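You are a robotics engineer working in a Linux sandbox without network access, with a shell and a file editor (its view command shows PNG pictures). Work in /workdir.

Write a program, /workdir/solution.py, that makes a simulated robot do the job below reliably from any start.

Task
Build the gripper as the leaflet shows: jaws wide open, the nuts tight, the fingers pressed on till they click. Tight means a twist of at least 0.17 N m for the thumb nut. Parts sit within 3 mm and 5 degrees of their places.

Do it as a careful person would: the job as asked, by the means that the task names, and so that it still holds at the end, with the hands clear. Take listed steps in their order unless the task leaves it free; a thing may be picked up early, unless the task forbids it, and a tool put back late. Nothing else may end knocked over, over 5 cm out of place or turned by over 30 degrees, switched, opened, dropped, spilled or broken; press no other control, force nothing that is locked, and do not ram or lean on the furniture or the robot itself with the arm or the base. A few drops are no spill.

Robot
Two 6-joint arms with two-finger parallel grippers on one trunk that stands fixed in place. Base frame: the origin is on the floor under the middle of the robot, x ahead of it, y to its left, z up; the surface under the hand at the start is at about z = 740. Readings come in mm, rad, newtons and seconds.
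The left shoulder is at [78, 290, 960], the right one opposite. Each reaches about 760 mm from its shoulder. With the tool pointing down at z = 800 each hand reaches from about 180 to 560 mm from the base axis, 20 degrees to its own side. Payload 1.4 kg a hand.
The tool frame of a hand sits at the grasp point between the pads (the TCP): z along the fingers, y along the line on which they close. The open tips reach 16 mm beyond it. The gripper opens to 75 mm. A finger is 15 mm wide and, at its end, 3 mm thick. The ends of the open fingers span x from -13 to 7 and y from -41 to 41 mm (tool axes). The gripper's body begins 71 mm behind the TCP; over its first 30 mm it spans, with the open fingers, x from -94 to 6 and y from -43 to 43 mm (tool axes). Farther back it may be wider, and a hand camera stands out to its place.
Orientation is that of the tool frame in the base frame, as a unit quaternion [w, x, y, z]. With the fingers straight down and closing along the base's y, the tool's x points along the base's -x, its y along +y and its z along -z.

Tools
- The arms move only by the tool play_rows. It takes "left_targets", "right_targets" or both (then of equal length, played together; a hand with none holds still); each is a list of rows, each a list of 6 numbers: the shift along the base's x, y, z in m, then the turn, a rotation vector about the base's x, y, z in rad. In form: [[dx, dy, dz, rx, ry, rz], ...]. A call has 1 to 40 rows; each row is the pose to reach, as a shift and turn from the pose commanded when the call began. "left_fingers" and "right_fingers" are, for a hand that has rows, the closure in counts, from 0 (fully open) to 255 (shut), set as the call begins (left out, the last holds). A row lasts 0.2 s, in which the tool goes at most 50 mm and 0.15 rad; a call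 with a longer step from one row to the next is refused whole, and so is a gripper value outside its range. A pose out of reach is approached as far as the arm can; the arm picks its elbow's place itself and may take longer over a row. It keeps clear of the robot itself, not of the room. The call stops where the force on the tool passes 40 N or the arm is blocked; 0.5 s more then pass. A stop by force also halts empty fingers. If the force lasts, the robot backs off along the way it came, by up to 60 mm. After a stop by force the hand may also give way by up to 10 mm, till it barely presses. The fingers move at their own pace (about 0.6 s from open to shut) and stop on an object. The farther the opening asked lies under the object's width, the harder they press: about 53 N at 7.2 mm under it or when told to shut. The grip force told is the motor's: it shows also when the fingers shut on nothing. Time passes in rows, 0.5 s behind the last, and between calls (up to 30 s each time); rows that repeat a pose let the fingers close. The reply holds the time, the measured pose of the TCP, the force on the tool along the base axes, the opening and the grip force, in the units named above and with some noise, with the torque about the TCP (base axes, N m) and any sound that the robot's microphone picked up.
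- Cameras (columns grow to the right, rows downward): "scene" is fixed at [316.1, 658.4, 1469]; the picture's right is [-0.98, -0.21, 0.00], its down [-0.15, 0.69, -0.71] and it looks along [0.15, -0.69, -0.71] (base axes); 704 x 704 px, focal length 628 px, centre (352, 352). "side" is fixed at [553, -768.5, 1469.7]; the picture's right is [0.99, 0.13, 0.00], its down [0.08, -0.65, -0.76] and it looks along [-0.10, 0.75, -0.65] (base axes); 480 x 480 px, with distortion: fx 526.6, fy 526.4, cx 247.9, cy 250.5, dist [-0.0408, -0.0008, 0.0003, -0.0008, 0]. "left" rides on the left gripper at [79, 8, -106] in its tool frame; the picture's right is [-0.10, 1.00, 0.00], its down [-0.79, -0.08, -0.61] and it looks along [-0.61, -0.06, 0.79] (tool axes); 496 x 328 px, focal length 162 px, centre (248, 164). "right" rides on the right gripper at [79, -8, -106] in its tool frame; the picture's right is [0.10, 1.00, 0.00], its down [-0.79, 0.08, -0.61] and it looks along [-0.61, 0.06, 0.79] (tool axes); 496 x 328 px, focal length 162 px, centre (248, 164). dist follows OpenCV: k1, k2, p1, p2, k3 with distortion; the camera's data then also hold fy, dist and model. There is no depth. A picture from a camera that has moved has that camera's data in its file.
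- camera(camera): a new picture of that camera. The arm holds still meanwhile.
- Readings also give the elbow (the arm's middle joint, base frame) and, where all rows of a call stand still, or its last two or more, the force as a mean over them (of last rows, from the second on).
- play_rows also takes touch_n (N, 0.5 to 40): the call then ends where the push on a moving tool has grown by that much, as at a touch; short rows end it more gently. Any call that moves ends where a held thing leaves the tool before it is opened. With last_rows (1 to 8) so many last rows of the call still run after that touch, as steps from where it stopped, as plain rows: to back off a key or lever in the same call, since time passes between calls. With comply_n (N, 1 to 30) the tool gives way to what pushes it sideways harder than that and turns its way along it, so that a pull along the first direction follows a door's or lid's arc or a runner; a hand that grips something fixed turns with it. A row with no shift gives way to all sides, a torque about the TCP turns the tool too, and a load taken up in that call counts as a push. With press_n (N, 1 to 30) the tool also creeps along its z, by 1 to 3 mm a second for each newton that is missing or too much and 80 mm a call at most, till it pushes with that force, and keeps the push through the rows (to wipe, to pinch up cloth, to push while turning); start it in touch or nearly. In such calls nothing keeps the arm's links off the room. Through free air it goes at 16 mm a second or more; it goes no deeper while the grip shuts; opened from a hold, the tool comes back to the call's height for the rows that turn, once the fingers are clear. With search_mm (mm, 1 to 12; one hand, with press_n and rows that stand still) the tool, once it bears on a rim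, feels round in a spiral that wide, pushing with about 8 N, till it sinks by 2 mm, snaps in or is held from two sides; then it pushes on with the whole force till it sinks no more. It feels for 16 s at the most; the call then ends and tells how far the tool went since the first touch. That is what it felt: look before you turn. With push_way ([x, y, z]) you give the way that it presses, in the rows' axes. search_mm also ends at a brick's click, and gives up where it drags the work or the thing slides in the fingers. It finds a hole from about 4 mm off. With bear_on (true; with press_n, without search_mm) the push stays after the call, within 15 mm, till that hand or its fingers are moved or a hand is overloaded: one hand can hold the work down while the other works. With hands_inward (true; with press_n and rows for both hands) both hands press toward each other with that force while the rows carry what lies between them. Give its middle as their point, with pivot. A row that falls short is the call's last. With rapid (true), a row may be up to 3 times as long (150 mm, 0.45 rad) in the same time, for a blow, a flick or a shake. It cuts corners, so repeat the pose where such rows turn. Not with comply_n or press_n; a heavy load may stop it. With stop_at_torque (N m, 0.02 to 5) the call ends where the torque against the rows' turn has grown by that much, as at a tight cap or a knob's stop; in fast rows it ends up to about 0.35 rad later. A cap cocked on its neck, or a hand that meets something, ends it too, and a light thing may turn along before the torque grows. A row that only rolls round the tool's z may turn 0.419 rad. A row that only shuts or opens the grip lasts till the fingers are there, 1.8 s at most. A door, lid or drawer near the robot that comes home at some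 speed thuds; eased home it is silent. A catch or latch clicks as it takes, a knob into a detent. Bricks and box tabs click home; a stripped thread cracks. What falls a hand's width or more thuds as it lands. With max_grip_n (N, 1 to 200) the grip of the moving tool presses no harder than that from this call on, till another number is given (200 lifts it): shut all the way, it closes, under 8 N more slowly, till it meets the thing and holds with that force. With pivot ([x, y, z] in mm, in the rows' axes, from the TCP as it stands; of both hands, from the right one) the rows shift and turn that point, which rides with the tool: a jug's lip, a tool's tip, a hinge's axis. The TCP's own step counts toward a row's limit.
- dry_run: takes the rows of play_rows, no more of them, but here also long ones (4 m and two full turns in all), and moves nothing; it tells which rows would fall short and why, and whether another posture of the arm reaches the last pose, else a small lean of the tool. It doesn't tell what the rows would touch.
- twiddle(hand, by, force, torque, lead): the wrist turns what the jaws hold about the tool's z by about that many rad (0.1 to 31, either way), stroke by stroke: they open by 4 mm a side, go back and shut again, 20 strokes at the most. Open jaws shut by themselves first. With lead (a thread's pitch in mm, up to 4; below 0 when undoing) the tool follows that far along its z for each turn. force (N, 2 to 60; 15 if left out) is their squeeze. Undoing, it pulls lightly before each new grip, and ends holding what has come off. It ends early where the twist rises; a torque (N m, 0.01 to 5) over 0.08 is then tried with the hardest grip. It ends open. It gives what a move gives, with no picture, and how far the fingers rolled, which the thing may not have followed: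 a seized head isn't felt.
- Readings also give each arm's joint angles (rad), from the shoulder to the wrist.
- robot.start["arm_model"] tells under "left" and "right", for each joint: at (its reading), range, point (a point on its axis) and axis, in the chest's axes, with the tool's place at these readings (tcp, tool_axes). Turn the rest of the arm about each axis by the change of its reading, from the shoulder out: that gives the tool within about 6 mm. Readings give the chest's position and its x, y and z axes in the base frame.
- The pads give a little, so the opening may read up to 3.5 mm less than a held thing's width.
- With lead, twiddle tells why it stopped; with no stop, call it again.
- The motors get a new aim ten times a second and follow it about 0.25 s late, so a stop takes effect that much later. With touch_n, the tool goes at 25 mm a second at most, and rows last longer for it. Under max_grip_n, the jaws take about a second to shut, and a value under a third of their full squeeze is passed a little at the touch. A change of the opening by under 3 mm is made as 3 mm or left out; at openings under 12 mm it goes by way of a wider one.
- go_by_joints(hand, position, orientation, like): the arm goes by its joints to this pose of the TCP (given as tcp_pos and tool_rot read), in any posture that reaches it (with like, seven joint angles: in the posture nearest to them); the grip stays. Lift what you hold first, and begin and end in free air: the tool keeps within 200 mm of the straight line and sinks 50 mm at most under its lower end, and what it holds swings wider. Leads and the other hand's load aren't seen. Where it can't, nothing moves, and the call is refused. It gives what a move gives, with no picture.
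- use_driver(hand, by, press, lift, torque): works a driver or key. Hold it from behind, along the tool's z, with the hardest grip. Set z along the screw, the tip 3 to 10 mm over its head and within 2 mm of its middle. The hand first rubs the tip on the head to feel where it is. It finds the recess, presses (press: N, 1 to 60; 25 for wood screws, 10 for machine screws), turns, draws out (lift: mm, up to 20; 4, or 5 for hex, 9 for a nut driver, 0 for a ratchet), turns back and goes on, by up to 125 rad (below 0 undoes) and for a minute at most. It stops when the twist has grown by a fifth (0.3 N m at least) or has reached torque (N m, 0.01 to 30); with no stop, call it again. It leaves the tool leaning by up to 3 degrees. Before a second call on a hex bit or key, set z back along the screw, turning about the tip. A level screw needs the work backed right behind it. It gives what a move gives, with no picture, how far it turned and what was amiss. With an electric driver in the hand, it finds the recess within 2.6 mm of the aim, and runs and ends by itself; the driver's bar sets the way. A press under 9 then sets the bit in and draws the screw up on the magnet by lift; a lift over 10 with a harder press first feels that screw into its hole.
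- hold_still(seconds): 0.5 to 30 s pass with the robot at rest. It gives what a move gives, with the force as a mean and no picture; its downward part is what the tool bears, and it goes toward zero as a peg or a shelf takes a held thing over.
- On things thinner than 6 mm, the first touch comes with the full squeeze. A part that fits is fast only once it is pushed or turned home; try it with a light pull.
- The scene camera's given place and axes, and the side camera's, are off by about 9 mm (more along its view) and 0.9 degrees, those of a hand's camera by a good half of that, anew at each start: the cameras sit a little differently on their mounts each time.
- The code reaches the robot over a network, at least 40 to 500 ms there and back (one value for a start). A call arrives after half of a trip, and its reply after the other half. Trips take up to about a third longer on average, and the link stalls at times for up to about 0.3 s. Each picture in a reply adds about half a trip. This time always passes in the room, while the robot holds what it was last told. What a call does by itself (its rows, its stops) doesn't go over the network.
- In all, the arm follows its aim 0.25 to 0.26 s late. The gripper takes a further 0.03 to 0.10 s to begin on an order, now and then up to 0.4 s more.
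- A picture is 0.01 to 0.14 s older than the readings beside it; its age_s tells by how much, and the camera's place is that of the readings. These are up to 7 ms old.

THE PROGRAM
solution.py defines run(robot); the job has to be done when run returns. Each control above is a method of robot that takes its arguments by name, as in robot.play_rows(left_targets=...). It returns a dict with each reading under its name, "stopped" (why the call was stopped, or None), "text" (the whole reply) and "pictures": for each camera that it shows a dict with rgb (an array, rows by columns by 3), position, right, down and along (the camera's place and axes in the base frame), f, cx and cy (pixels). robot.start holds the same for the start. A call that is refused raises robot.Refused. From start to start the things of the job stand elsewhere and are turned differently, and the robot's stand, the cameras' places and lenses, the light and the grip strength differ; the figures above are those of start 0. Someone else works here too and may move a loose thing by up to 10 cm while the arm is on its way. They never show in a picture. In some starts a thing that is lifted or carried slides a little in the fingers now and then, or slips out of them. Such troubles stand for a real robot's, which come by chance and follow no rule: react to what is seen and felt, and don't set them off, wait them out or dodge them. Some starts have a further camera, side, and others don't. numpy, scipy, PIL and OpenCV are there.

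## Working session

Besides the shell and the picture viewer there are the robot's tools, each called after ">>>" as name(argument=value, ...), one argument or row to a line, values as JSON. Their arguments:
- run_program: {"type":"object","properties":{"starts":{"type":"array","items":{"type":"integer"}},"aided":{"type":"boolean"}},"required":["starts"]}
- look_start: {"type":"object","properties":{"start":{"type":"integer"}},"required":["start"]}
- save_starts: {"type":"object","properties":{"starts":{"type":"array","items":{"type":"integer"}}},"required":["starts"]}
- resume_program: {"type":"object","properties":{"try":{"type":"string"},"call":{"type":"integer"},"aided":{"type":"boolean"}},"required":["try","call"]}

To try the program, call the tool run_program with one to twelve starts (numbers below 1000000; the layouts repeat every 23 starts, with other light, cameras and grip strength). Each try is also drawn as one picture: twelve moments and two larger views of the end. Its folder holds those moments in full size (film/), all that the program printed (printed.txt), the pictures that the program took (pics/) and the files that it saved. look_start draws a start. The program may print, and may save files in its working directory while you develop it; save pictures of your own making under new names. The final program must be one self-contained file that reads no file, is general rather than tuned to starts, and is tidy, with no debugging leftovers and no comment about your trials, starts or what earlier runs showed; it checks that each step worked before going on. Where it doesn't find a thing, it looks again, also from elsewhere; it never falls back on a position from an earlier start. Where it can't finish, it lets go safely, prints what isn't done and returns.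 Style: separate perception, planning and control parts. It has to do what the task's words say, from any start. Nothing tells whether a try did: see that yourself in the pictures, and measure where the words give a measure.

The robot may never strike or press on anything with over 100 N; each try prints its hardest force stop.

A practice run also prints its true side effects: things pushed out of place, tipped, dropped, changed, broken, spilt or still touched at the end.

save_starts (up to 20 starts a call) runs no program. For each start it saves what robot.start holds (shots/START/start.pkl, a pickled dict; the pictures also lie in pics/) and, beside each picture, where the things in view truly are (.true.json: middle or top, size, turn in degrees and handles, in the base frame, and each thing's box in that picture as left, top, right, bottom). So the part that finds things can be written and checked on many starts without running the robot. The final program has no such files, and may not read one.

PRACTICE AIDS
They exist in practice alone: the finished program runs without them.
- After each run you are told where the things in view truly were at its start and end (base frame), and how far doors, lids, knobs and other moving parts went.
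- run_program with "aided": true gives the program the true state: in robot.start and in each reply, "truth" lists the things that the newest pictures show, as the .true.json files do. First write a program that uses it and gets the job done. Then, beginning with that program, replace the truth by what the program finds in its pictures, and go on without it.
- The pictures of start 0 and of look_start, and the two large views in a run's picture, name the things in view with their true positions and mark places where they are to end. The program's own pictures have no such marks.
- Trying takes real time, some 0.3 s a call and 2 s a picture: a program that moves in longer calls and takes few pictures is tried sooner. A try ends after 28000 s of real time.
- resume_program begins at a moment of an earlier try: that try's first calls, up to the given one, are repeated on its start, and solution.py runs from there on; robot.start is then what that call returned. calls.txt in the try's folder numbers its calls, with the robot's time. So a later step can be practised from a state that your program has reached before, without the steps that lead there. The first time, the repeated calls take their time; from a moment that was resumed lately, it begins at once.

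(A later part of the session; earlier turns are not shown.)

>>> run_program(
  starts=[22,3],
  aided=true,
)

```text
start 22: the program ran to its end; ended at 110 s after 53 calls; force stops 0; side effects: gr wheel3 is still touched; picture: runs/010_start22/film.png
truly, at the start (base frame, mm): gripper palm middle [323.0, -111.0, 760.0], turned -71.0 degrees; pinion middle [621.0, -110.0, 746.0], turned -24.0 degrees; toothed rack middle [645.0, 247.0, 757.0], turned 85.0 degrees; finger pad middle [424.0, 221.0, 753.0], turned 88.0 degrees; keeper strip middle [499.0, -211.0, 752.0], turned -113.0 degrees; toothed rack middle [511.0, -99.0, 757.0], turned 21.0 degrees; finger pad middle [515.0, 26.0, 753.0], turned 10.0 degrees; keeper strip middle [555.0, -235.0, 752.0], turned -113.0 degrees; guide wheel middle [464.0, 146.0, 746.0], turned 123.0 degrees; guide wheel middle [629.0, -190.0, 746.0], turned -117.0 degrees; guide wheel middle [665.0, -335.0, 746.0], turned 103.0 degrees; guide wheel middle [467.0, -386.0, 746.0], turned -160.0 degrees; gripper finger middle [568.0, 328.0, 750.0], turned 76.0 degrees; gripper finger middle [598.0, -4.0, 750.0], turned -138.0 degrees; thumb nut middle [559.0, 139.0, 747.0], turned -159.0 degrees; thumb nut middle [537.0, -332.0, 747.0], turned 177.0 degrees
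truly, at the end (base frame, mm): gripper palm middle [323.0, -111.0, 760.0], turned -71.0 degrees; pinion middle [621.0, -110.0, 746.0], turned -24.0 degrees; toothed rack middle [645.0, 247.0, 757.0], turned 85.0 degrees; finger pad middle [424.0, 221.0, 753.0], turned 88.0 degrees; keeper strip middle [499.0, -211.0, 752.0], turned -113.0 degrees; toothed rack middle [511.0, -99.0, 757.0], turned 21.0 degrees; finger pad middle [515.0, 26.0, 753.0], turned 10.0 degrees; keeper strip middle [555.0, -235.0, 752.0], turned -113.0 degrees; guide wheel middle [464.0, 146.0, 746.0], turned 123.0 degrees; guide wheel middle [629.0, -190.0, 746.0], turned -117.0 degrees; guide wheel middle [665.0, -335.0, 746.0], turned 103.0 degrees; guide wheel middle [288.0, -156.0, 786.0], turned -68.0 degrees; gripper finger middle [568.0, 328.0, 750.0], turned 76.0 degrees; gripper finger middle [598.0, -4.0, 750.0], turned -138.0 degrees; thumb nut middle [559.0, 139.0, 747.0], turned -159.0 degrees; thumb nut middle [537.0, -332.0, 747.0], turned 177.0 degrees
65 checkpoint 32
  65 == wheel right direct 0.05 tilt 0 0 w 20 cpu 0.43
  71 hover [ 3.11 -3.1  -0.44  2.03  0.13  1.22] [-15.28  27.58 -47.01  30.35  34.1  -36.91]
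  71 part wheel 1.0 79 [-4.82  4.84  1.62 -0.03 -0.04  0.  ]
  74 touch -0.33
  74 landed [-3.07 -2.5   0.  ] [-1.2 -1.1  5.4]
  77 touch -0.08
  77 landed [-3.14 -1.9   0.  ] [0.  0.2 6.9]
  80 touch 0.07
  80 landed [-1.79 -1.25  0.  ] [-0.7  0.2  6.5]
  82 closed 18.6 20 [ 4.91  0.    5.82  3.25 -0.45  2.12]
  88 hover [ 0.57 -1.08 -3.01 -0.52  2.11  1.55] [ -8.64  33.93 -29.41  31.93  13.94 -37.01]
  88 palm right 0.93 314 [-0.01 -1.34  0.17 -0.34  0.24  0.18] -0.18
  88 load 0.83 52 [-6.11 -0.2  -0.47 -0.37 -0.07  0.02]
  92 peck [ 2.76 -1.24 21.24 -2.38 -0.6   1.05] [-1.3  0.2 17.6]
  92 palm right 0.98 289 [-0.2  -0.78 -0.72 -0.29  0.31  0.2 ] -0.2
  92 load 0.88 52 [ 0.05 -0.   -0.17 -0.32 -0.53  0.06]
  92 seen [ 2.93 -1.54 22.53 -2.46 -0.12  0.92]
  95 peck [ 1.92 -1.49 22.46 -2.42 -0.51  1.08] [-1.   1.6 18.7]
  95 palm right 0.98 288 [ 0.17 -0.5  -0.71 -0.29  0.31  0.09] -0.19
  95 load 0.86 51 [ 0.04  0.15 -0.15 -0.48 -0.42  0.06]
  95 seen [ 1.5  -1.77 22.7  -2.63  0.    1.09]
  99 peck [ 1.44 -0.52 22.65 -2.43 -0.53  1.19] [-0.8  0.9 18. ]
  99 palm right 0.98 291 [ 0.01 -0.39 -0.53 -0.2   0.19  0.09] -0.2
  99 load 0.92 51 [ 0.06  0.06 -0.16 -0.43 -0.27  0.04]
  99 seen [ 1.65 -0.57 22.72 -2.76 -0.01  1.11]
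 102 peck [ 2.13  0.12 22.75 -2.15 -0.64  1.04] [-1.1  0.2 16. ]
 102 palm right 0.98 292 [-0.11 -0.43 -0.45 -0.26  0.26  0.17] -0.2
 102 load 0.92 48 [ 0.05 -0.01 -0.15 -0.35 -0.22  0.03]
 102 seen [ 2.17  0.13 22.87 -2.29 -0.38  0.9 ]
 106 peck [ 2.74 -2.58 23.17 -2.17 -0.66  1.09] [-1.2  1.  17.9]
 106 palm right 0.98 290 [ 0.32 -0.4  -0.34 -0.21  0.18  0.03] -0.2
 106 load 0.94 49 [ 0.08  0.08 -0.14 -0.32 -0.16  0.03]
 106 seen [ 2.43 -2.57 23.23 -2.41 -0.32  1.17]
 110 peck [ 3.06 -1.72 22.99 -2.34 -0.79  1.22] [-2.1  1.4 17.8]
 110 palm right 0.97 290 [ 0.59 -0.17 -0.49 -0.22  0.16  0.02] -0.2
 110 load 0.94 49 [ 0.06 -0.01 -0.14 -0.27 -0.12  0.03]
 110 seen [ 2.77 -1.95 23.3  -2.5  -0.56  1.19]
Traceback (most recent call last):
  File "solution.py", line 1438, in run
    try: main(Spy(robot))
         ~~~~^^^^^^^^^^^^
  File "solution.py", line 1495, in main
    if direct: insert(H, arm, slot)
               ~~~~~~^^^^^^^^^^^^^^
  File "solution.py", line 1470, in insert
    else: raise Trouble('no luck')
          ^^^^^^^^^^^^^^^^^^^^^^^^
<run_path>.Trouble: no luck

start 3: the program ran to its end; ended at 413 s after 154 calls; force stops 0; side effects: gr strip1 is still touched; picture: runs/010_start3/film.png
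truly, at the start (base frame, mm): gripper palm middle [346.0, 68.0, 760.0], turned 115.0 degrees; pinion middle [686.0, -38.0, 746.0], turned 114.0 degrees; toothed rack middle [620.0, 256.0, 757.0], turned 32.0 degrees; finger pad middle [468.0, 259.0, 753.0], turned 78.0 degrees; keeper strip middle [506.0, -174.0, 752.0], turned -102.0 degrees; toothed rack middle [386.0, 435.0, 757.0], turned -172.0 degrees; finger pad middle [579.0, 27.0, 753.0], turned -158.0 degrees; keeper strip middle [566.0, -187.0, 752.0], turned -102.0 degrees; guide wheel middle [364.0, -98.0, 746.0], turned -42.0 degrees; guide wheel middle [483.0, -6.0, 746.0], turned 60.0 degrees; guide wheel middle [672.0, -197.0, 746.0], turned -150.0 degrees; guide wheel middle [537.0, -56.0, 746.0], turned -101.0 degrees; gripper finger middle [539.0, 130.0, 750.0], turned 27.0 degrees; gripper finger middle [681.0, 36.0, 750.0], turned -164.0 degrees; thumb nut middle [628.0, -380.0, 747.0], turned 79.0 degrees; thumb nut middle [255.0, -152.0, 747.0], turned 79.0 degrees
truly, at the end (base frame, mm): gripper palm middle [346.0, 68.0, 760.0], turned 115.0 degrees; pinion middle [347.0, 68.0, 758.0], turned -150.0 degrees; toothed rack middle [321.0, 64.0, 769.0], turned -65.0 degrees; finger pad middle [468.0, 259.0, 753.0], turned 78.0 degrees; keeper strip middle [304.0, 48.0, 768.0], turned -65.0 degrees; toothed rack middle [369.0, 78.0, 769.0], turned 114.0 degrees; finger pad middle [579.0, 27.0, 753.0], turned -158.0 degrees; keeper strip middle [387.0, 90.0, 791.0], turned -65.0 degrees; guide wheel middle [316.0, 24.0, 758.0], turned 10.0 degrees; guide wheel middle [293.0, 73.0, 758.0], turned -126.0 degrees; guide wheel middle [400.0, 63.0, 758.0], turned -141.0 degrees; guide wheel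 middle [377.0, 112.0, 758.0], turned -21.0 degrees; gripper finger middle [539.0, 130.0, 750.0], turned 27.0 degrees; gripper finger middle [681.0, 36.0, 750.0], turned -164.0 degrees; thumb nut middle [628.0, -380.0, 747.0], turned 79.0 degrees; thumb nut middle [255.0, -152.0, 747.0], turned 79.0 degrees
 345 closed 9.1 9.6 [ 1.09  0.    2.8  -0.19  0.2   0.14]
 352 hover [-0.85  0.47 -1.63  0.51  0.39 -0.07] [-2.1   9.19 -5.17  6.76  2.87 -0.31]
 352 palm left 0.82 444 [ 0.12  0.97 -0.52  0.25  0.07 -0.  ] -0.2
 352 load 0.36 106 [-0.05  0.97 -1.06 -0.18 -0.27 -0.79]
 352 host pinion 0.36 157 [ 0.01 -0.05  0.01  0.01 -0.   -0.8 ]
 352 rack x 8.57
 357 peck [ 1.07  0.26  3.35  0.17 -0.16 -0.07] [0.2 1.7 0.9]
 358 seated [-0.37  0.23 -0.3   0.11 -0.13 -0.08] [-0.96  1.19  9.52]
 362 checkpoint 135
 362 == keeper right direct 0.21 tilt 0 0 w 31 cpu 0.04
 374 hover [-0.64  0.12 -1.71  0.    0.31 -0.18] [-0.14  5.84 -3.88  3.02  1.93  3.05]
 374 part keeper 0.75 202 [-9.78 -5.99 -2.55 -0.49  0.06 -0.16]
 378 landed [-0.68 -0.91 -0.64] [ 0.1 -0.6  1. ]
 380 closed 29.6 31 [ 0.41  0.    1.52 -0.22  0.27  0.14]
 386 hover [ 1.46  1.21 -0.86  0.24  0.03  0.04] [-2.4   4.73 -5.65 -2.43  2.57 -3.01]
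 386 palm right 0.76 410 [ 0.67  0.12 -0.12  0.26 -0.3   0.23] -0.24
 386 load 0.78 124 [-0.23 -0.01 -1.35 -0.05  0.78 -0.4 ]
 390 peck [-0.28  0.43  5.08  0.12  0.3  -0.01] [1.3 0.5 1.6]
 392 seated [-0.77  0.45  1.85 -0.27  0.74  0.07] [-0.94 -0.2   7.57]
 395 == keeper right direct 0.78 tilt 10 10 w 31 cpu 0.03
 400 hover [-1.96 -1.39 -3.06 -0.26  0.59  0.08] [-1.    5.07  2.32  4.17 -1.83 -2.56]
 400 part keeper 0.86 148 [-6.87 -6.19 -1.48 -0.8   0.25 -0.22]
 404 landed [-0.45 -0.94 -1.16] [-0.5  0.   1.1]
 406 closed 29.4 31 [ 0.46  0.    1.62 -0.4   0.01  0.02]
 412 hover [-0.83  1.6   0.8   0.11 -0.01 -0.04] [ 2.88  1.39 -5.9   2.37  0.69  3.79]
 412 load 0.86 126 [ 0.67  0.1   1.39 -0.21  0.03 -0.05]
Traceback (most recent call last):
  File "solution.py", line 1438, in run
    try: main(Spy(robot))
         ~~~~^^^^^^^^^^^^
  File "solution.py", line 1495, in main
    if direct: insert(H, arm, slot)
               ~~~~~~^^^^^^^^^^^^^^
  File "solution.py", line 1458, in insert
    palm, picture = H.see_both(arm); slot = see_host(H, palm, picture, kind, slot)
                    ~~~~~~~~~~^^^^^
  File "solution.py", line 1336, in see_both
    keep("both", picture, arm=arm.name, bodies=[("palm", palm), (load.part.kind, arm.tool() @ load.pose)] + [(p.kind, palm @ p.pose) for p in self.world.fitted])
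                                                                                                                      ~~~~~^~~~~~~~
ValueError: matmul: Input operand 0 does not have enough dimensions (has 0, gufunc core with signature (n?,k),(k,m?)->(n?,m?) requires 1)
```

```bash
cd /workdir && ls && wc -l src/*.py exp/*.py
```

```text
build.py
dev.py
exp
fake.py
leaf.py
models0.py
pics
runs
shots
solution.py
src
start0
t1.py
t10.py
t11.py
t12.py
t13.py
t14.py
t15.py
t16.py
t17.py
t18.py
t19.py
t2.py
t20.py
t21.py
t22.py
t23.py
t3.py
t4.py
t5.py
t6.py
t7.py
t8.py
t9.py
tools.py
truth.py
v
   96 src/10_geometry.py
  139 src/20_shape.py
  102 src/30_parts.py
   66 src/35_kinematics.py
  217 src/40_vision.py
  129 src/45_detect.py
  110 src/50_world.py
  210 src/55_plan.py
  144 src/60_arm.py
  139 src/70_skills.py
   77 exp/base.py
   14 exp/e1.py
   36 exp/e2.py
   27 exp/e3.py
   57 exp/e4.py
   86 exp/e5.py
   58 exp/rig.py
 1707 total
```

```bash
cd /workdir && cat src/10_geometry.py src/20_shape.py src/30_parts.py
```

```text
import itertools
import math

import cv2
import numpy as np
from scipy.linalg import block_diag
from scipy.spatial.transform import Rotation

# ======================================================================================
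# Geometry: poses are 4x4 matrices, lengths are in mm, angles in rad.
# ======================================================================================

TABLE_Z = 740.0
UP = np.array([0.0, 0.0, 1.0])
DEG = math.pi / 180
norm = np.linalg.norm


def rot_x(a):
    c, s = math.cos(a), math.sin(a)
    return np.array([[1, 0, 0], [0, c, -s], [0, s, c]])


def rot_y(a):
    c, s = math.cos(a), math.sin(a)
    return np.array([[c, 0, s], [0, 1, 0], [-s, 0, c]])


def rot_z(a):
    c, s = math.cos(a), math.sin(a)
    return np.array([[c, -s, 0], [s, c, 0], [0, 0, 1]])


def rot_exp(vector):
    return cv2.Rodrigues(np.asarray(vector, float))[0]


def rot_log(matrix):
    return Rotation.from_matrix(matrix).as_rotvec()


def pose(position=(0, 0, 0), rotation=None):
    result = np.eye(4)
    result[:3, 3] = position
    if rotation is not None:
        result[:3, :3] = rotation
    return result


def inverse(frame):
    return pose(-frame[:3, :3].T @ frame[:3, 3], frame[:3, :3].T)


def apply(frame, points):
    return np.asarray(points, float) @ frame[:3, :3].T + frame[:3, 3]


def shifted(frame, offset):
    return pose(frame[:3, 3] + offset, frame[:3, :3])


def raised(frame, height):
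    return shifted(frame, UP * height)


def twist(vector):
    """The pose made of a shift (first three numbers) and a rotation vector."""
    return pose(vector[:3], rot_exp(vector[3:]))


def untwist(frame):
    return np.r_[frame[:3, 3], rot_log(frame[:3, :3])]


def blend(start, end, share):
    turn = rot_log(end[:3, :3] @ start[:3, :3].T)
    return pose(start[:3, 3] + (end[:3, 3] - start[:3, 3]) * share, rot_exp(turn * share) @ start[:3, :3])


def heading(vector):
    return math.atan2(vector[1], vector[0])


def wrap(angle, period=2 * math.pi):
    return (angle + period / 2) % period - period / 2


def gap(first, second):
    """Horizontal distance between two poses."""
    return norm(first[:2, 3] - second[:2, 3])


def ramp(value, low, high):
    return np.clip((value - low) / (high - low), 0, 1)


# ======================================================================================
# Shapes: unions of prisms and upright cylinders that can be ray-cast and outlined.
# ======================================================================================

MATERIALS = ("table", "steel", "plate", "gripper", "dark", "green", "yellow", "orange", "purple", "teal")
MATERIAL = {name: index for index, name in enumerate(MATERIALS)}
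MAX_PLANES = 8


class Shape:
    def __init__(self, material, spacing=1.5):
        self.material, self.spacing = material, spacing
        self._prisms, self._cylinders, self._edges = [], [], []
        self.solids = []

    def _count(self, length, spacing):
        return max(1, int(length / spacing + 0.377))

    def _add_edge(self, start, end, material):
        length = norm(end - start)
        count = self._count(length, self.spacing)
        for share in (np.arange(count) + 0.5) / count:
            self._edges.append(np.r_[start + (end - start) * share, (end - start) / length, material])

    def _add_circle(self, x, y, radius, z, material):
        count = self._count(2 * math.pi * radius, self.spacing)
        for angle in np.arange(count) * 2 * math.pi / count:
            c, s = math.cos(angle), math.sin(angle)
            self._edges.append(np.array([x + radius * c, y + radius * s, z, -s, c, 0, material]))

    def loft(self, bottom, top, material=None):
        """The convex solid between two polygons whose corners correspond."""
        material = MATERIAL[material or self.material]
        bottom, top = np.array(bottom, float), np.array(top, float)
        middle, planes = (bottom.mean(0) + top.mean(0)) / 2, []
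        faces = [bottom[:3], top[:3]] + [(bottom[i - 1], bottom[i], top[i]) for i in range(len(top))]
        for a, b, c in faces:
            normal = np.cross(b - a, c - a)
            normal *= np.sign(normal @ (a - middle)) / norm(normal)
            planes.append(np.r_[normal, normal @ a])
        for i in range(len(top)):
            for start, end in ((top[i - 1], top[i]), (bottom[i - 1], bottom[i]), (bottom[i], top[i])):
                self._add_edge(start, end, material)
        self._prisms.append((planes + planes[:1] * (MAX_PLANES - len(planes)), material))
        self.solids.append((np.r_[bottom, top], material))
        return self

    def prism(self, polygon, low, high, frame=np.eye(4), material=None):
        """A convex polygon, drawn out along the z axis of `frame`."""
        return self.loft(*(apply(frame, [(x, y, z) for x, y in polygon]) for z in (low, high)), material)

    def box(self, x0, x1, y0, y1, z0, z1, **options):
        return self.prism([(x0, y0), (x1, y0), (x1, y1), (x0, y1)], z0, z1, **options)

    def cylinder(self, x, y, radius, low, high, material=None):
        material = MATERIAL[material or self.material]
        self._cylinders.append((x, y, radius, low, high, material))
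        for z in (low, high):
            self._add_circle(x, y, radius, z, material)
        corners = [(x + radius * math.cos(a), y + radius * math.sin(a), z) for a in np.arange(16) * math.pi / 8 for z in (low, high)]
        self.solids.append((np.array(corners), material))
        return self

    def hole(self, x, y, radius, z):
        """The rim of a bore; it is outlined but hides nothing."""
        self._add_circle(x, y, radius, z, -1)
        return self

    def finish(self):
        self.planes = np.array([p for p, _ in self._prisms]).reshape(-1, MAX_PLANES, 4)
        self.cylinders = np.array(self._cylinders).reshape(-1, 6)
        self.materials = np.array([m for _, m in self._prisms] + [c[5] for c in self._cylinders])
        self.edges, self.corners = np.array(self._edges), np.concatenate([corners for corners, _ in self.solids])
        self.low, self.high = self.corners.min(0), self.corners.max(0)
        self.middle = (self.low + self.high) / 2
        self.radius = norm(self.corners - self.middle, axis=1).max() + 1
        return self

    def outline(self, eye):
        """Rows of point, direction and material along all edges, with the cylinders' contours as seen from `eye`."""
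        rows = [self.edges]
        for x, y, radius, low, high, material in self.cylinders:
            towards = eye[:2] - (x, y)
            spread = math.acos(min(1, radius / max(norm(towards), 1e-6)))
            count = self._count(high - low, self.spacing)
            for angle in (heading(towards) + spread, heading(towards) - spread):
                line = np.tile([x + radius * math.cos(angle), y + radius * math.sin(angle), 0, 0, 0, 1, material], (count, 1))
                line[:, 2] = low + (high - low) * (np.arange(count) + 0.5) / count
                rows.append(line)
        return np.concatenate(rows)

    def cast(self, eye, rays, shrink=0.0):
        """For rays from `eye`: the multiple of each ray at which it first hits, and the material and normal there."""
        depths, normals = [], []
        if len(self.planes):
            along = (rays @ self.planes[:, :, :3].reshape(-1, 3).T).reshape(len(rays), -1, MAX_PLANES)
            along[np.abs(along) < 1e-9] = 1e-9
            cross = (self.planes[:, :, 3] - shrink - self.planes[:, :, :3] @ eye) / along
            entries = np.where(along < 0, cross, -np.inf)
            enter, leave = entries.max(2), np.where(along > 0, cross, np.inf).min(2)
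            depths.append(np.where((enter < leave) & (enter > 0), enter, np.inf))
            normals.append(self.planes[np.arange(len(self.planes)), entries.argmax(2), :3])
        if len(self.cylinders):
            offset, radius = eye[:2] - self.cylinders[:, :2], self.cylinders[:, 2] - shrink
            a = (rays[:, :2] ** 2).sum(1)[:, None] + 1e-12
            b = rays[:, :2] @ offset.T
            square = b * b - a * ((offset ** 2).sum(1) - radius ** 2)
            root = np.sqrt(np.maximum(square, 0))
            caps = (self.cylinders[:, 3:5] + (shrink, -shrink) - eye[2]) / (rays[:, 2, None, None] + 1e-12)
            wall = (-b - root) / a
            enter, leave = np.maximum(wall, caps.min(2)), np.minimum((-b + root) / a, caps.max(2))
            depths.append(np.where((square > 0) & (enter < leave) & (enter > 0), enter, np.inf))
            normal = np.zeros(enter.shape + (3,))
            normal[..., :2] = (offset + wall[..., None] * rays[:, None, :2]) / radius[:, None]
            normal[enter > wall] = UP
            normals.append(normal)
        depths, normals = np.concatenate(depths, 1), np.concatenate(normals, 1)
        rows, first = np.arange(len(rays)), depths.argmin(1)
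        return depths[rows, first], self.materials[first], normals[rows, first]


def cast_rays(bodies, eye, rays, shrink=0.0):
    """Ray-cast a list of (shape, pose): depth, material, normal and index of the body hit (-1 for none)."""
    depth, material = np.full(len(rays), np.inf), np.zeros(len(rays), int)
    normal, owner = np.zeros((len(rays), 3)), np.full(len(rays), -1)
    units = rays / norm(rays, axis=1)[:, None]
    for index, (shape, frame) in enumerate(bodies):
        centre = apply(frame, shape.middle) - eye
        near = np.flatnonzero(centre @ centre - np.maximum(units @ centre, 0) ** 2 < shape.radius ** 2)
        if not len(near):
            continue
        hit, kind, facing = shape.cast(apply(inverse(frame), eye), rays[near] @ frame[:3, :3], shrink)
        closer = hit < depth[near]
        rows = near[closer]
        depth[rows], material[rows], owner[rows] = hit[closer], kind[closer], index
        normal[rows] = facing[closer] @ frame[:3, :3].T
    return depth, material, normal, owner


# ======================================================================================
# The kit and the hand. A part's frame lies in the middle of its underside as assembled.
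# ======================================================================================

DECK = 12.0
STUDS = [(-27.0, -46.25), (27.0, -46.25), (27.0, 46.25), (-27.0, 46.25)]
HALF_TURN = pose(rotation=rot_z(math.pi))
TOOTH_PITCH = 2.5 * math.pi


def make_palm():
    shape = Shape("dark", 2.0).box(-88, 88, -62, 62, 0, DECK, material="plate")
    shape.cylinder(0, 0, 4, DECK, DECK + 13.5, "steel")
    for frame in (np.eye(4), HALF_TURN):
        shape.box(24, 80, -12, 12, DECK, DECK + 4, frame=frame)
        shape.box(65.85, 71.85, 16.1, 35.8, DECK, DECK + 7.1, frame=frame)
        shape.box(46, 54, 38.1, 60, DECK, DECK + 12, frame=frame)
        shape.box(-54, -46, 38.1, 60, DECK, DECK + 12, frame=frame)
    for x, y in STUDS:
        shape.cylinder(x, y, 5, DECK, DECK + 12, "steel").cylinder(x, y, 3, DECK + 12, 39.7, "steel")
    return shape.finish()


def make_pinion():
    shape = Shape("yellow").cylinder(0, 0, 12, 0, 12).hole(0, 0, 4.1, 12)
    tooth = [(11.7, -2.1), (15, -1.9), (17.5, -0.6), (17.5, 0.6), (15, 1.9), (11.7, 2.1)]
    for i in range(12):
        shape.prism(tooth, 0, 12, pose(rotation=rot_z(i * 30 * DEG)))
    return shape.finish()


def make_rack():
    shape = Shape("orange", 2.0).box(-56, 56, -12, 6.5, 0, 12)
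    shape.box(-55, -37, -4.8, 4.8, 12, 20).box(-51.8, -40.2, -4.8, 4.8, 20, 34.8)
    for x in -34.2 + TOOTH_PITCH * np.arange(12):
        shape.prism([(x - 3.3, 6.5), (x + 3.3, 6.5), (x + 0.8, 12), (x - 0.8, 12)], 0, 12)
    return shape.finish()


def make_finger():
    shape = Shape("teal").box(-10, 10, -21, -4.1, 0, 19).box(-5.4, 5.4, 4, 20, 38.2, 61)
    upright = pose(rotation=np.array([[0, 0, 1], [1, 0, 0], [0, 1, 0]]))
    return shape.prism([(-4.1, 0), (21, 0), (21, 38.2), (2.9, 38.2), (-4.1, 19)], -10, 10, upright).finish()


def make_jaw(side):
    """One finger of the robot's hand; its gripping face is the plane y = 0."""
    shape = Shape("gripper", 2.5)
    levels = [(15.6, -3.5, 2.7), (4, -14.8, 5), (-8.8, -23, 6.85), (-49.4, -50.7, 23.65), (-62.4, -60, 23.8)]
    rings = [[(6, 0, z), (6, side * thick, z), (back, side * thick, z), (back, 0, z)] for z, back, thick in levels]
    for lower, upper in zip(rings, rings[1:]):
        shape.loft(lower, upper)
    return shape.finish()


PALM = make_palm()
SHAPES = {
    "wheel": Shape("green", 1.2).cylinder(0, 0, 10, 0.6, 11.3).hole(0, 0, 5.2, 11.3).finish(),
    "pinion": make_pinion(),
    "rack": make_rack(),
    "keeper": Shape("purple", 2.0).box(-54, 54, -15.5, 15.5, 0, 6).hole(27, 0, 3.1, 6).hole(-27, 0, 3.1, 6).finish(),
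    "nut": Shape("yellow", 1.2).cylinder(0, 0, 12, 4.5, 13.9).cylinder(0, 0, 6.8, 0, 4.5).hole(0, 0, 3.1, 13.9).finish(),
    "finger": make_finger(),
    "pad": Shape("dark").box(-10, 10, -12, 12, 0, 27.5).finish(),
}
STAND_HEIGHT = 9.0


def rest(kind, rotation, lift=0.0):
    """The pose of a part that lies on the table with its middle over the origin."""
    corners = SHAPES[kind].corners @ rotation.T
    middle = rotation @ SHAPES[kind].middle
    return pose((-middle[0], -middle[1], TABLE_Z + lift - min(0, corners[:, 2].min())), rotation)


UPRIGHT, ON_FRONT, ON_BACK = np.eye(3), rot_x(-math.pi / 2), rot_x(math.pi / 2)
ON_LEFT, ON_RIGHT, UPSIDE_DOWN = rot_y(-math.pi / 2), rot_y(math.pi / 2), rot_x(math.pi)
FULL, HALF = 2 * math.pi, math.pi

# The ways in which each part can lie, each with the turn about the vertical after which it looks the same (0: round).
RESTS = {
    "wheel": [(rest("wheel", UPRIGHT), 0), (rest("wheel", ON_BACK), HALF)],
    "pinion": [(rest("pinion", UPRIGHT), 30 * DEG)],
    "rack": [(rest("rack", way), FULL) for way in (UPRIGHT, ON_BACK, ON_FRONT)],
    "keeper": [(rest("keeper", UPRIGHT, STAND_HEIGHT), HALF), (rest("keeper", UPRIGHT), HALF)],
    "nut": [(rest("nut", UPRIGHT), 0), (rest("nut", UPSIDE_DOWN), 0), (rest("nut", ON_BACK), FULL)],
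    "finger": [(rest("finger", way), FULL) for way in (ON_LEFT, ON_RIGHT, UPRIGHT, ON_FRONT)],
    "pad": [(rest("pad", way), HALF) for way in (UPRIGHT, ON_LEFT, ON_BACK)],
}
COUNTS = {"wheel": 4, "pinion": 1, "rack": 2, "keeper": 2, "nut": 4, "finger": 2, "pad": 2}

JAWS = {side: make_jaw(side) for side in (1, -1)}
SLIDES = {side: Shape("gripper", 2.5).box(-30, 6, *sorted((23.8 * side, -34.8 * side)), -69.7, -63.1).finish() for side in (1, -1)}
HAND_BODY = Shape("plate").box(-94, -2, -60, 60, -125, -72).finish()


def hand_bodies(side, opening, tool=np.eye(4)):
    """The parts of a hand that its own camera sees; `side` is 1 for the left hand and -1 for the right."""
    jaws = [(JAWS[s], tool @ pose((0, s * opening / 2, 0))) for s in (1, -1)]
    return jaws + [(SLIDES[side], tool @ pose((0, side * opening / 2, 0))), (HAND_BODY, tool)]
```

```bash
cd /workdir && cat src/35_kinematics.py src/40_vision.py
```

```text
# ======================================================================================
# Kinematics of one arm. `side` is 1 for the left arm and -1 for the right one.
# ======================================================================================

SIDES = {"left": 1, "right": -1}
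UPPER_ARM, FOREARM, ELBOW_OFFSET, WRIST = 264.0, 245.0, 60.0, 74.0
TOOL_OFFSET = np.array([44.0, 0.0, 166.3])
JOINT_LOW = np.array([-2.5, -1.53, 0.035, -1.535, -1.53, -2.059])
JOINT_HIGH = np.array([2.5, 2.05, 3.05, 1.535, 1.53, 2.059])
TOOL_DOWN = np.diag([-1.0, 1.0, -1.0])


def shoulder(side):
    return np.array([60.0, 300.0 * side, 960.0])


def forward(side, joints):
    """The tool's pose at six joint angles."""
    swing, lift, elbow, pitch, yaw, roll = joints
    wrist = ((20, 0, 0) + rot_y(lift) @ (0, 0, UPPER_ARM) + rot_y(lift + elbow) @ (-ELBOW_OFFSET, 0, FOREARM)
             + rot_y(lift + elbow + pitch) @ (0, 0, WRIST))
    axes = rot_z(swing) @ rot_y(lift + elbow + pitch) @ rot_x(-yaw) @ rot_z(roll)
    return pose(shoulder(side) + rot_z(swing) @ wrist + axes @ TOOL_OFFSET, axes)


def backward(side, tools):
    """The joint angles for a tool pose or an array of them; not a number where the arm is too short."""
    axes = tools[..., :3, :3]
    wrist = tools[..., :3, 3] - axes @ TOOL_OFFSET - shoulder(side)
    swing = np.arctan2(wrist[..., 1], wrist[..., 0])
    c, s = np.cos(swing)[..., None], np.sin(swing)[..., None]
    ahead, across = c * axes[..., 0, :] + s * axes[..., 1, :], c * axes[..., 1, :] - s * axes[..., 0, :]
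    yaw, roll = np.arcsin(np.clip(across[..., 2], -1, 1)), np.arctan2(across[..., 0], across[..., 1])
    slope = np.arctan2(ahead[..., 2], axes[..., 2, 2]) % (2 * math.pi)
    out = np.hypot(wrist[..., 0], wrist[..., 1]) - 20 - WRIST * np.sin(slope)
    up = wrist[..., 2] - WRIST * np.cos(slope)
    forearm = math.hypot(FOREARM, ELBOW_OFFSET)
    cosine = (out ** 2 + up ** 2 - UPPER_ARM ** 2 - forearm ** 2) / (2 * UPPER_ARM * forearm)
    bend = np.arccos(np.where(np.abs(cosine) <= 1, cosine, np.nan))
    lift = np.arctan2(out, up) - np.arctan2(forearm * np.sin(bend), UPPER_ARM + forearm * np.cos(bend))
    elbow = bend + math.atan2(ELBOW_OFFSET, FOREARM)
    return np.stack([swing, lift, elbow, slope - lift - elbow, yaw, roll], -1)


def leeway(joints):
    """How far the joints are from their nearest limit, the stretched elbow included; negative if out of reach."""
    room = np.minimum(joints - np.maximum(JOINT_LOW, (-9, -9, 0.3, -9, -9, -9)), JOINT_HIGH - joints).min(-1)
    return np.nan_to_num(room, nan=-1.0)


def displacement(start, end):
    """The shift and the turn, both in base axes, that lead from one pose to another."""
    return np.r_[end[:3, 3] - start[:3, 3], rot_log(end[:3, :3] @ start[:3, :3].T)]


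def jacobian(side, joints):
    tool = forward(side, joints)
    return np.array([displacement(tool, forward(side, joints + step)) for step in 1e-4 * np.eye(6)]).T / 1e-4


def tool_at(side, position, tilt=0.0, roll=0.0, lean=0.0):
    """A tool pose that points down, tilted away from the shoulder, leant sideways and rolled about its own axis."""
    away = heading(np.asarray(position) - shoulder(side))
    return pose(position, rot_z(away) @ rot_x(lean) @ rot_y(-tilt) @ TOOL_DOWN @ rot_z(roll))


# ======================================================================================
# Perception, part 1: pictures, and fitting a shape's edges to them.
# ======================================================================================

HUES = {"green": (115, 28), "yellow": (44, 13), "orange": (17, 13), "purple": (276, 35), "teal": (172, 24)}
# Blur makes things look smaller than they are, by about so many pixels all round.
EDGE_BIAS, EDGE_DOUBT = -0.33, 0.15
BIAS = [0]
TABLE_TINT = np.array([0.93, 1.0, 1.04], np.float32)


def camera_pose(data):
    axes = np.array([data["right"], data["down"], data["along"]], float).T
    return pose(data["position"], Rotation.from_matrix(axes).as_matrix())


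class Picture:
    """One image with the pose of its camera and a mask of the pixels that the robot's own hand leaves free."""

    def __init__(self, data, camera):
        self.rgb = data["rgb"].astype(np.float32)
        self.f, self.centre = data["f"], np.array([data["cx"], data["cy"]]) - 0.5
        self.camera = camera
        self.free = np.ones(self.rgb.shape[:2], np.uint8)
        self.hand, self._maps = [], {}
        coarse = self.rgb[::4, ::4].reshape(-1, 3) + 1
        bluish = coarse[(coarse[:, 2] > 1.01 * coarse[:, 0]) & (coarse[:, 0] > 0.7 * coarse[:, 2])
                        & (coarse[:, 1] > coarse[:, 0]) & (coarse[:, 1] > 40)]
        table = np.median(bluish, axis=0) if len(bluish) > 200 else np.median(coarse) * TABLE_TINT
        self.balance = (TABLE_TINT / table).astype(np.float32)

    def project(self, points):
        local = apply(inverse(self.camera), points)
        return self.centre + self.f * local[..., :2] / np.maximum(local[..., 2:], 1e-3)

    def rays(self, pixels):
        flat = (np.asarray(pixels, float) - self.centre) / self.f
        return np.concatenate([flat, np.ones(flat.shape[:-1] + (1,))], -1) @ self.camera[:3, :3].T

    def on_plane(self, pixels, z):
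        rays, eye = self.rays(pixels), self.camera[:3, 3]
        return eye + rays * ((z - eye[2]) / np.minimum(rays[..., 2:], -1e-3))

    def usable(self, pixels, border=3):
        height, width = self.free.shape
        u, v = np.clip(pixels[..., 0], -1, width), np.clip(pixels[..., 1], -1, height)
        inside = (u >= border) & (u < width - 1 - border) & (v >= border) & (v < height - 1 - border)
        return inside & (self.free[np.rint(v * inside).astype(int), np.rint(u * inside).astype(int)] > 0)

    def likeness(self, material):
        """How much each pixel looks like the material, from 0 to 1."""
        if material not in self._maps:
            if "hsv" not in self._maps:
                self._maps["hsv"] = cv2.cvtColor(cv2.GaussianBlur(self.rgb, (0, 0), 0.5) * self.balance, cv2.COLOR_RGB2HSV)
            hue, saturation, value = cv2.split(self._maps["hsv"])
            if material in HUES:
                middle, width = HUES[material]
                away = np.abs((hue - middle + 180) % 360 - 180)
                found = ramp(away, 1.3 * width, 0.7 * width) * ramp(saturation, 0.22, 0.42) * ramp(saturation * value, 0.04, 0.1)
            elif material == "table":
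                found = ramp(value, 1.5, 1.3) * ramp(value, 0.3, 0.45) * ramp(saturation, 0.32, 0.22)
            else:
                found = ramp(value, 0.62, 0.36) * ramp(saturation * value, 0.16, 0.09)
            self._maps[material] = found.astype(np.float32)
        return self._maps[material]


def lookup(image, pixels):
    """Bilinear samples of an image at an array of pixels (rows x columns x 2)."""
    return cv2.remap(image, pixels.astype(np.float32), None, cv2.INTER_LINEAR, borderMode=cv2.BORDER_REPLICATE)


class Outline:
    """The visible edge samples of some bodies in a picture. Normals point away from the body's own material."""

    def __init__(self, picture, bodies, others=(), creases=False):
        eye, rows, index = picture.camera[:3, 3], [], []
        for number, (shape, frame) in enumerate(bodies):
            local = shape.outline(apply(inverse(frame), eye))
            rows.append(np.c_[apply(frame, local[:, :3]), local[:, 3:6] @ frame[:3, :3].T, local[:, 6]])
            index.append(np.c_[np.full(len(local), number), np.arange(len(local))])
        rows, index = np.concatenate(rows), np.concatenate(index)
        scene = list(bodies) + list(others) + picture.hand
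        keep = picture.usable(picture.project(rows[:, :3])) & ((rows[:, 6] >= MATERIAL["gripper"]) | (rows[:, 6] < 0))
        rows, index = rows[keep], index[keep]
        keep = cast_rays(scene, eye, rows[:, :3] - eye, 0.15)[0] > 1
        rows, index = rows[keep], index[keep]
        pixels = picture.project(rows[:, :3])
        tangents = picture.project(rows[:, :3] + 0.1 * rows[:, 3:6]) - pixels
        stretch = norm(tangents, axis=1) + 1e-9
        normals = np.c_[tangents[:, 1], -tangents[:, 0]] / stretch[:, None]
        sides = np.concatenate([pixels - 0.9 * normals, pixels + 0.9 * normals])
        _, material, facing, _ = cast_rays(scene, eye, picture.rays(sides))
        material, facing = material.reshape(2, -1), facing.reshape(2, -1, 3)
        own, rim = rows[:, 6].astype(int), rows[:, 6] < 0
        own[rim] = material[0, rim]
        inside = material == own
        normals[inside[1] & ~inside[0]] *= -1
        beyond = np.where(inside[0], material[1], material[0])
        contour = (inside[0] != inside[1]) & ~((own == MATERIAL["dark"]) & (beyond == MATERIAL["gripper"]))
        crease = inside.all(0) & (rim | ((facing[0] * facing[1]).sum(1) < 0.6)) & (own > MATERIAL["dark"])
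        keep = contour | (crease & creases)
        self.points, self.pixels, self.normals = rows[keep, :3], pixels[keep], normals[keep]
        self.material, self.contour, self.index = own[keep], contour[keep], index[keep]
        self.weight = np.minimum(1, 10 * stretch[keep])

    def __len__(self):
        return len(self.points)

    def _likeness(self, picture, pixels):
        result = np.zeros(pixels.shape[:2], np.float32)
        for material in np.unique(self.material):
            rows = self.material == material
            result[rows] = lookup(picture.likeness(MATERIALS[material]), pixels[rows])
        return result

    def evidence(self, picture, shifts):
        """For each shift of the whole outline: how well the material lies just inside it and not just outside."""
        moved = self.pixels[:, None] + shifts[None]
        step = 1.5 * self.normals[:, None]
        contrast = self._likeness(picture, moved - step) - self._likeness(picture, moved + step)
        weight = self.weight * self.contour
        return weight @ contrast / (weight.sum() + 1e-6)

    def best_shift(self, picture, reach):
        """The shift in pixels, at most `reach`, that lays the outline best on the picture, and its evidence."""
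        stride = 1.0 if reach < 6 else 1.5
        steps = np.arange(-int(reach / stride), int(reach / stride) + 1) * stride
        shifts = np.stack(np.meshgrid(steps, steps), -1).reshape(-1, 2)
        score = self.evidence(picture, shifts)
        best = np.argmax(score - 0.04 * (shifts ** 2).sum(1) / reach ** 2)
        return shifts[best], score[best]

    def candidates(self, picture, reach):
        """Up to three edges along each sample's normal: their offsets in pixels and their credibility."""
        offsets = np.arange(-reach - 2, reach + 2.01, 0.5)
        line = self.pixels[:, None] + offsets[None, :, None] * self.normals[:, None]
        along = np.c_[-self.normals[:, 1], self.normals[:, 0]][:, None] * 0.7
        profile = (lookup(picture.rgb, line - along) + lookup(picture.rgb, line) + lookup(picture.rgb, line + along)) / 3
        profile = (profile[:, :-2] + 2 * profile[:, 1:-1] + profile[:, 2:]) / 4
        slope = norm(profile[:, 2:] - profile[:, :-2], axis=2)
        left, middle, right = slope[:, 1:-3], slope[:, 2:-2], slope[:, 3:-1]
        like = self._likeness(picture, line)
        inner, outer = like[:, 1:-7], like[:, 7:-1]
        plain = (self.material <= MATERIAL["dark"])[:, None]
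        level = profile.sum(2) + 15
        darker = ramp(level[:, 6:] / level[:, :-6], 1.15, 1.7) * (0.3 + 0.7 * inner)
        fitting = np.where(plain, darker, ramp(inner - outer, 0.1, 0.6))
        fitting = np.where(self.contour[:, None], fitting, 0.6 * np.maximum(inner, outer))
        score = fitting * ramp(middle, 5, 16) * ((middle >= left) & (middle > right))
        place = offsets[4:-4] + 0.25 * (left - right) / np.minimum(left - 2 * middle + right, -1e-6)
        order = np.argsort(-score, axis=1)[:, :3]
        return np.take_along_axis(place, order, 1), np.take_along_axis(score, order, 1)


class Fit:
    """Result of `fit_pose`: the pose, its covariance in the pose's own axes, and the share of edges that agree."""

    def __init__(self, frame, covariance, agreement=0.0, samples=0):
        self.pose, self.covariance, self.agreement, self.samples = frame, covariance, agreement, samples

    def good(self, agreement=0.6, samples=12):
        return self.agreement >= agreement and self.samples >= samples


def spread(shift, turn):
    """Covariance of a pose from standard deviations in mm and degrees."""
    return np.diag(np.r_[np.ones(3) * shift, np.ones(3) * np.asarray(turn) * DEG] ** 2)


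def pixel_jacobian(picture, frame, points):
    """How the pixels of points that ride on `frame` move with a twist in the frame's axes (points x 2 x 6)."""
    to_camera = inverse(picture.camera) @ frame
    local = apply(inverse(frame), points)
    seen = apply(to_camera, local)
    shift = picture.f / seen[:, 2, None, None] * (to_camera[:2, :3] - (seen[:, :2] / seen[:, 2:])[:, :, None] * to_camera[2, :3])
    return np.concatenate([shift, np.cross(local[:, None], shift)], 2)


def fit_pose(picture, bodies, frame, covariance, others=(), search=0.0, reaches=(4, 2)):
    """Move `frame`, on which the (shape, pose) `bodies` ride, until their edges lie on the picture's."""
    start, prior = frame, np.linalg.inv(block_diag(covariance, EDGE_DOUBT ** 2))
    result = Fit(frame, covariance)

    def outline_at(creases):
        return Outline(picture, [(shape, frame @ offset) for shape, offset in bodies], others, creases)

    if search:
        outline = outline_at(False)
        if len(outline) < 6:
            return result
        shift, _ = outline.best_shift(picture, search)
        jacobian = pixel_jacobian(picture, frame, outline.points).reshape(-1, 6)
        weight = 2.0 / len(outline)
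        frame = frame @ twist(np.linalg.solve(prior[:6, :6] + weight * jacobian.T @ jacobian,
                                              weight * jacobian.T @ np.tile(shift, len(outline))))
    for reach in reaches:
        outline = outline_at(reach <= 2)
        if len(outline) < 6:
            return result
        places, scores = outline.candidates(picture, reach)
        jacobian = np.c_[np.einsum("nij,ni->nj", pixel_jacobian(picture, frame, outline.points), outline.normals), outline.contour]
        drift, step, rows = np.r_[untwist(inverse(start) @ frame), -EDGE_BIAS], np.zeros(7), np.arange(len(outline))
        trust = 4.0 / (1 + len(outline) / 350)
        for width in np.r_[np.geomspace(0.7 * reach, 0.45, 7), 0.45]:
            misses = places - (jacobian @ step)[:, None]
            votes = scores / (1 + (misses / width) ** 2) ** 2
            best = votes.argmax(1)
            weight = votes[rows, best] * outline.weight * trust
            information = prior + jacobian.T @ (jacobian * weight[:, None])
            step = np.linalg.solve(information, jacobian.T @ (weight * places[rows, best]) - prior @ drift)
        frame = frame @ twist(step[:6])
    agrees = ((np.abs(misses) < 0.8) & (scores > 0.25)).any(1)[outline.contour]
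    BIAS[0] = step[6]
    return Fit(frame, np.linalg.inv(information)[:6, :6], agrees.mean() if len(agrees) else 0.0, len(agrees))
```

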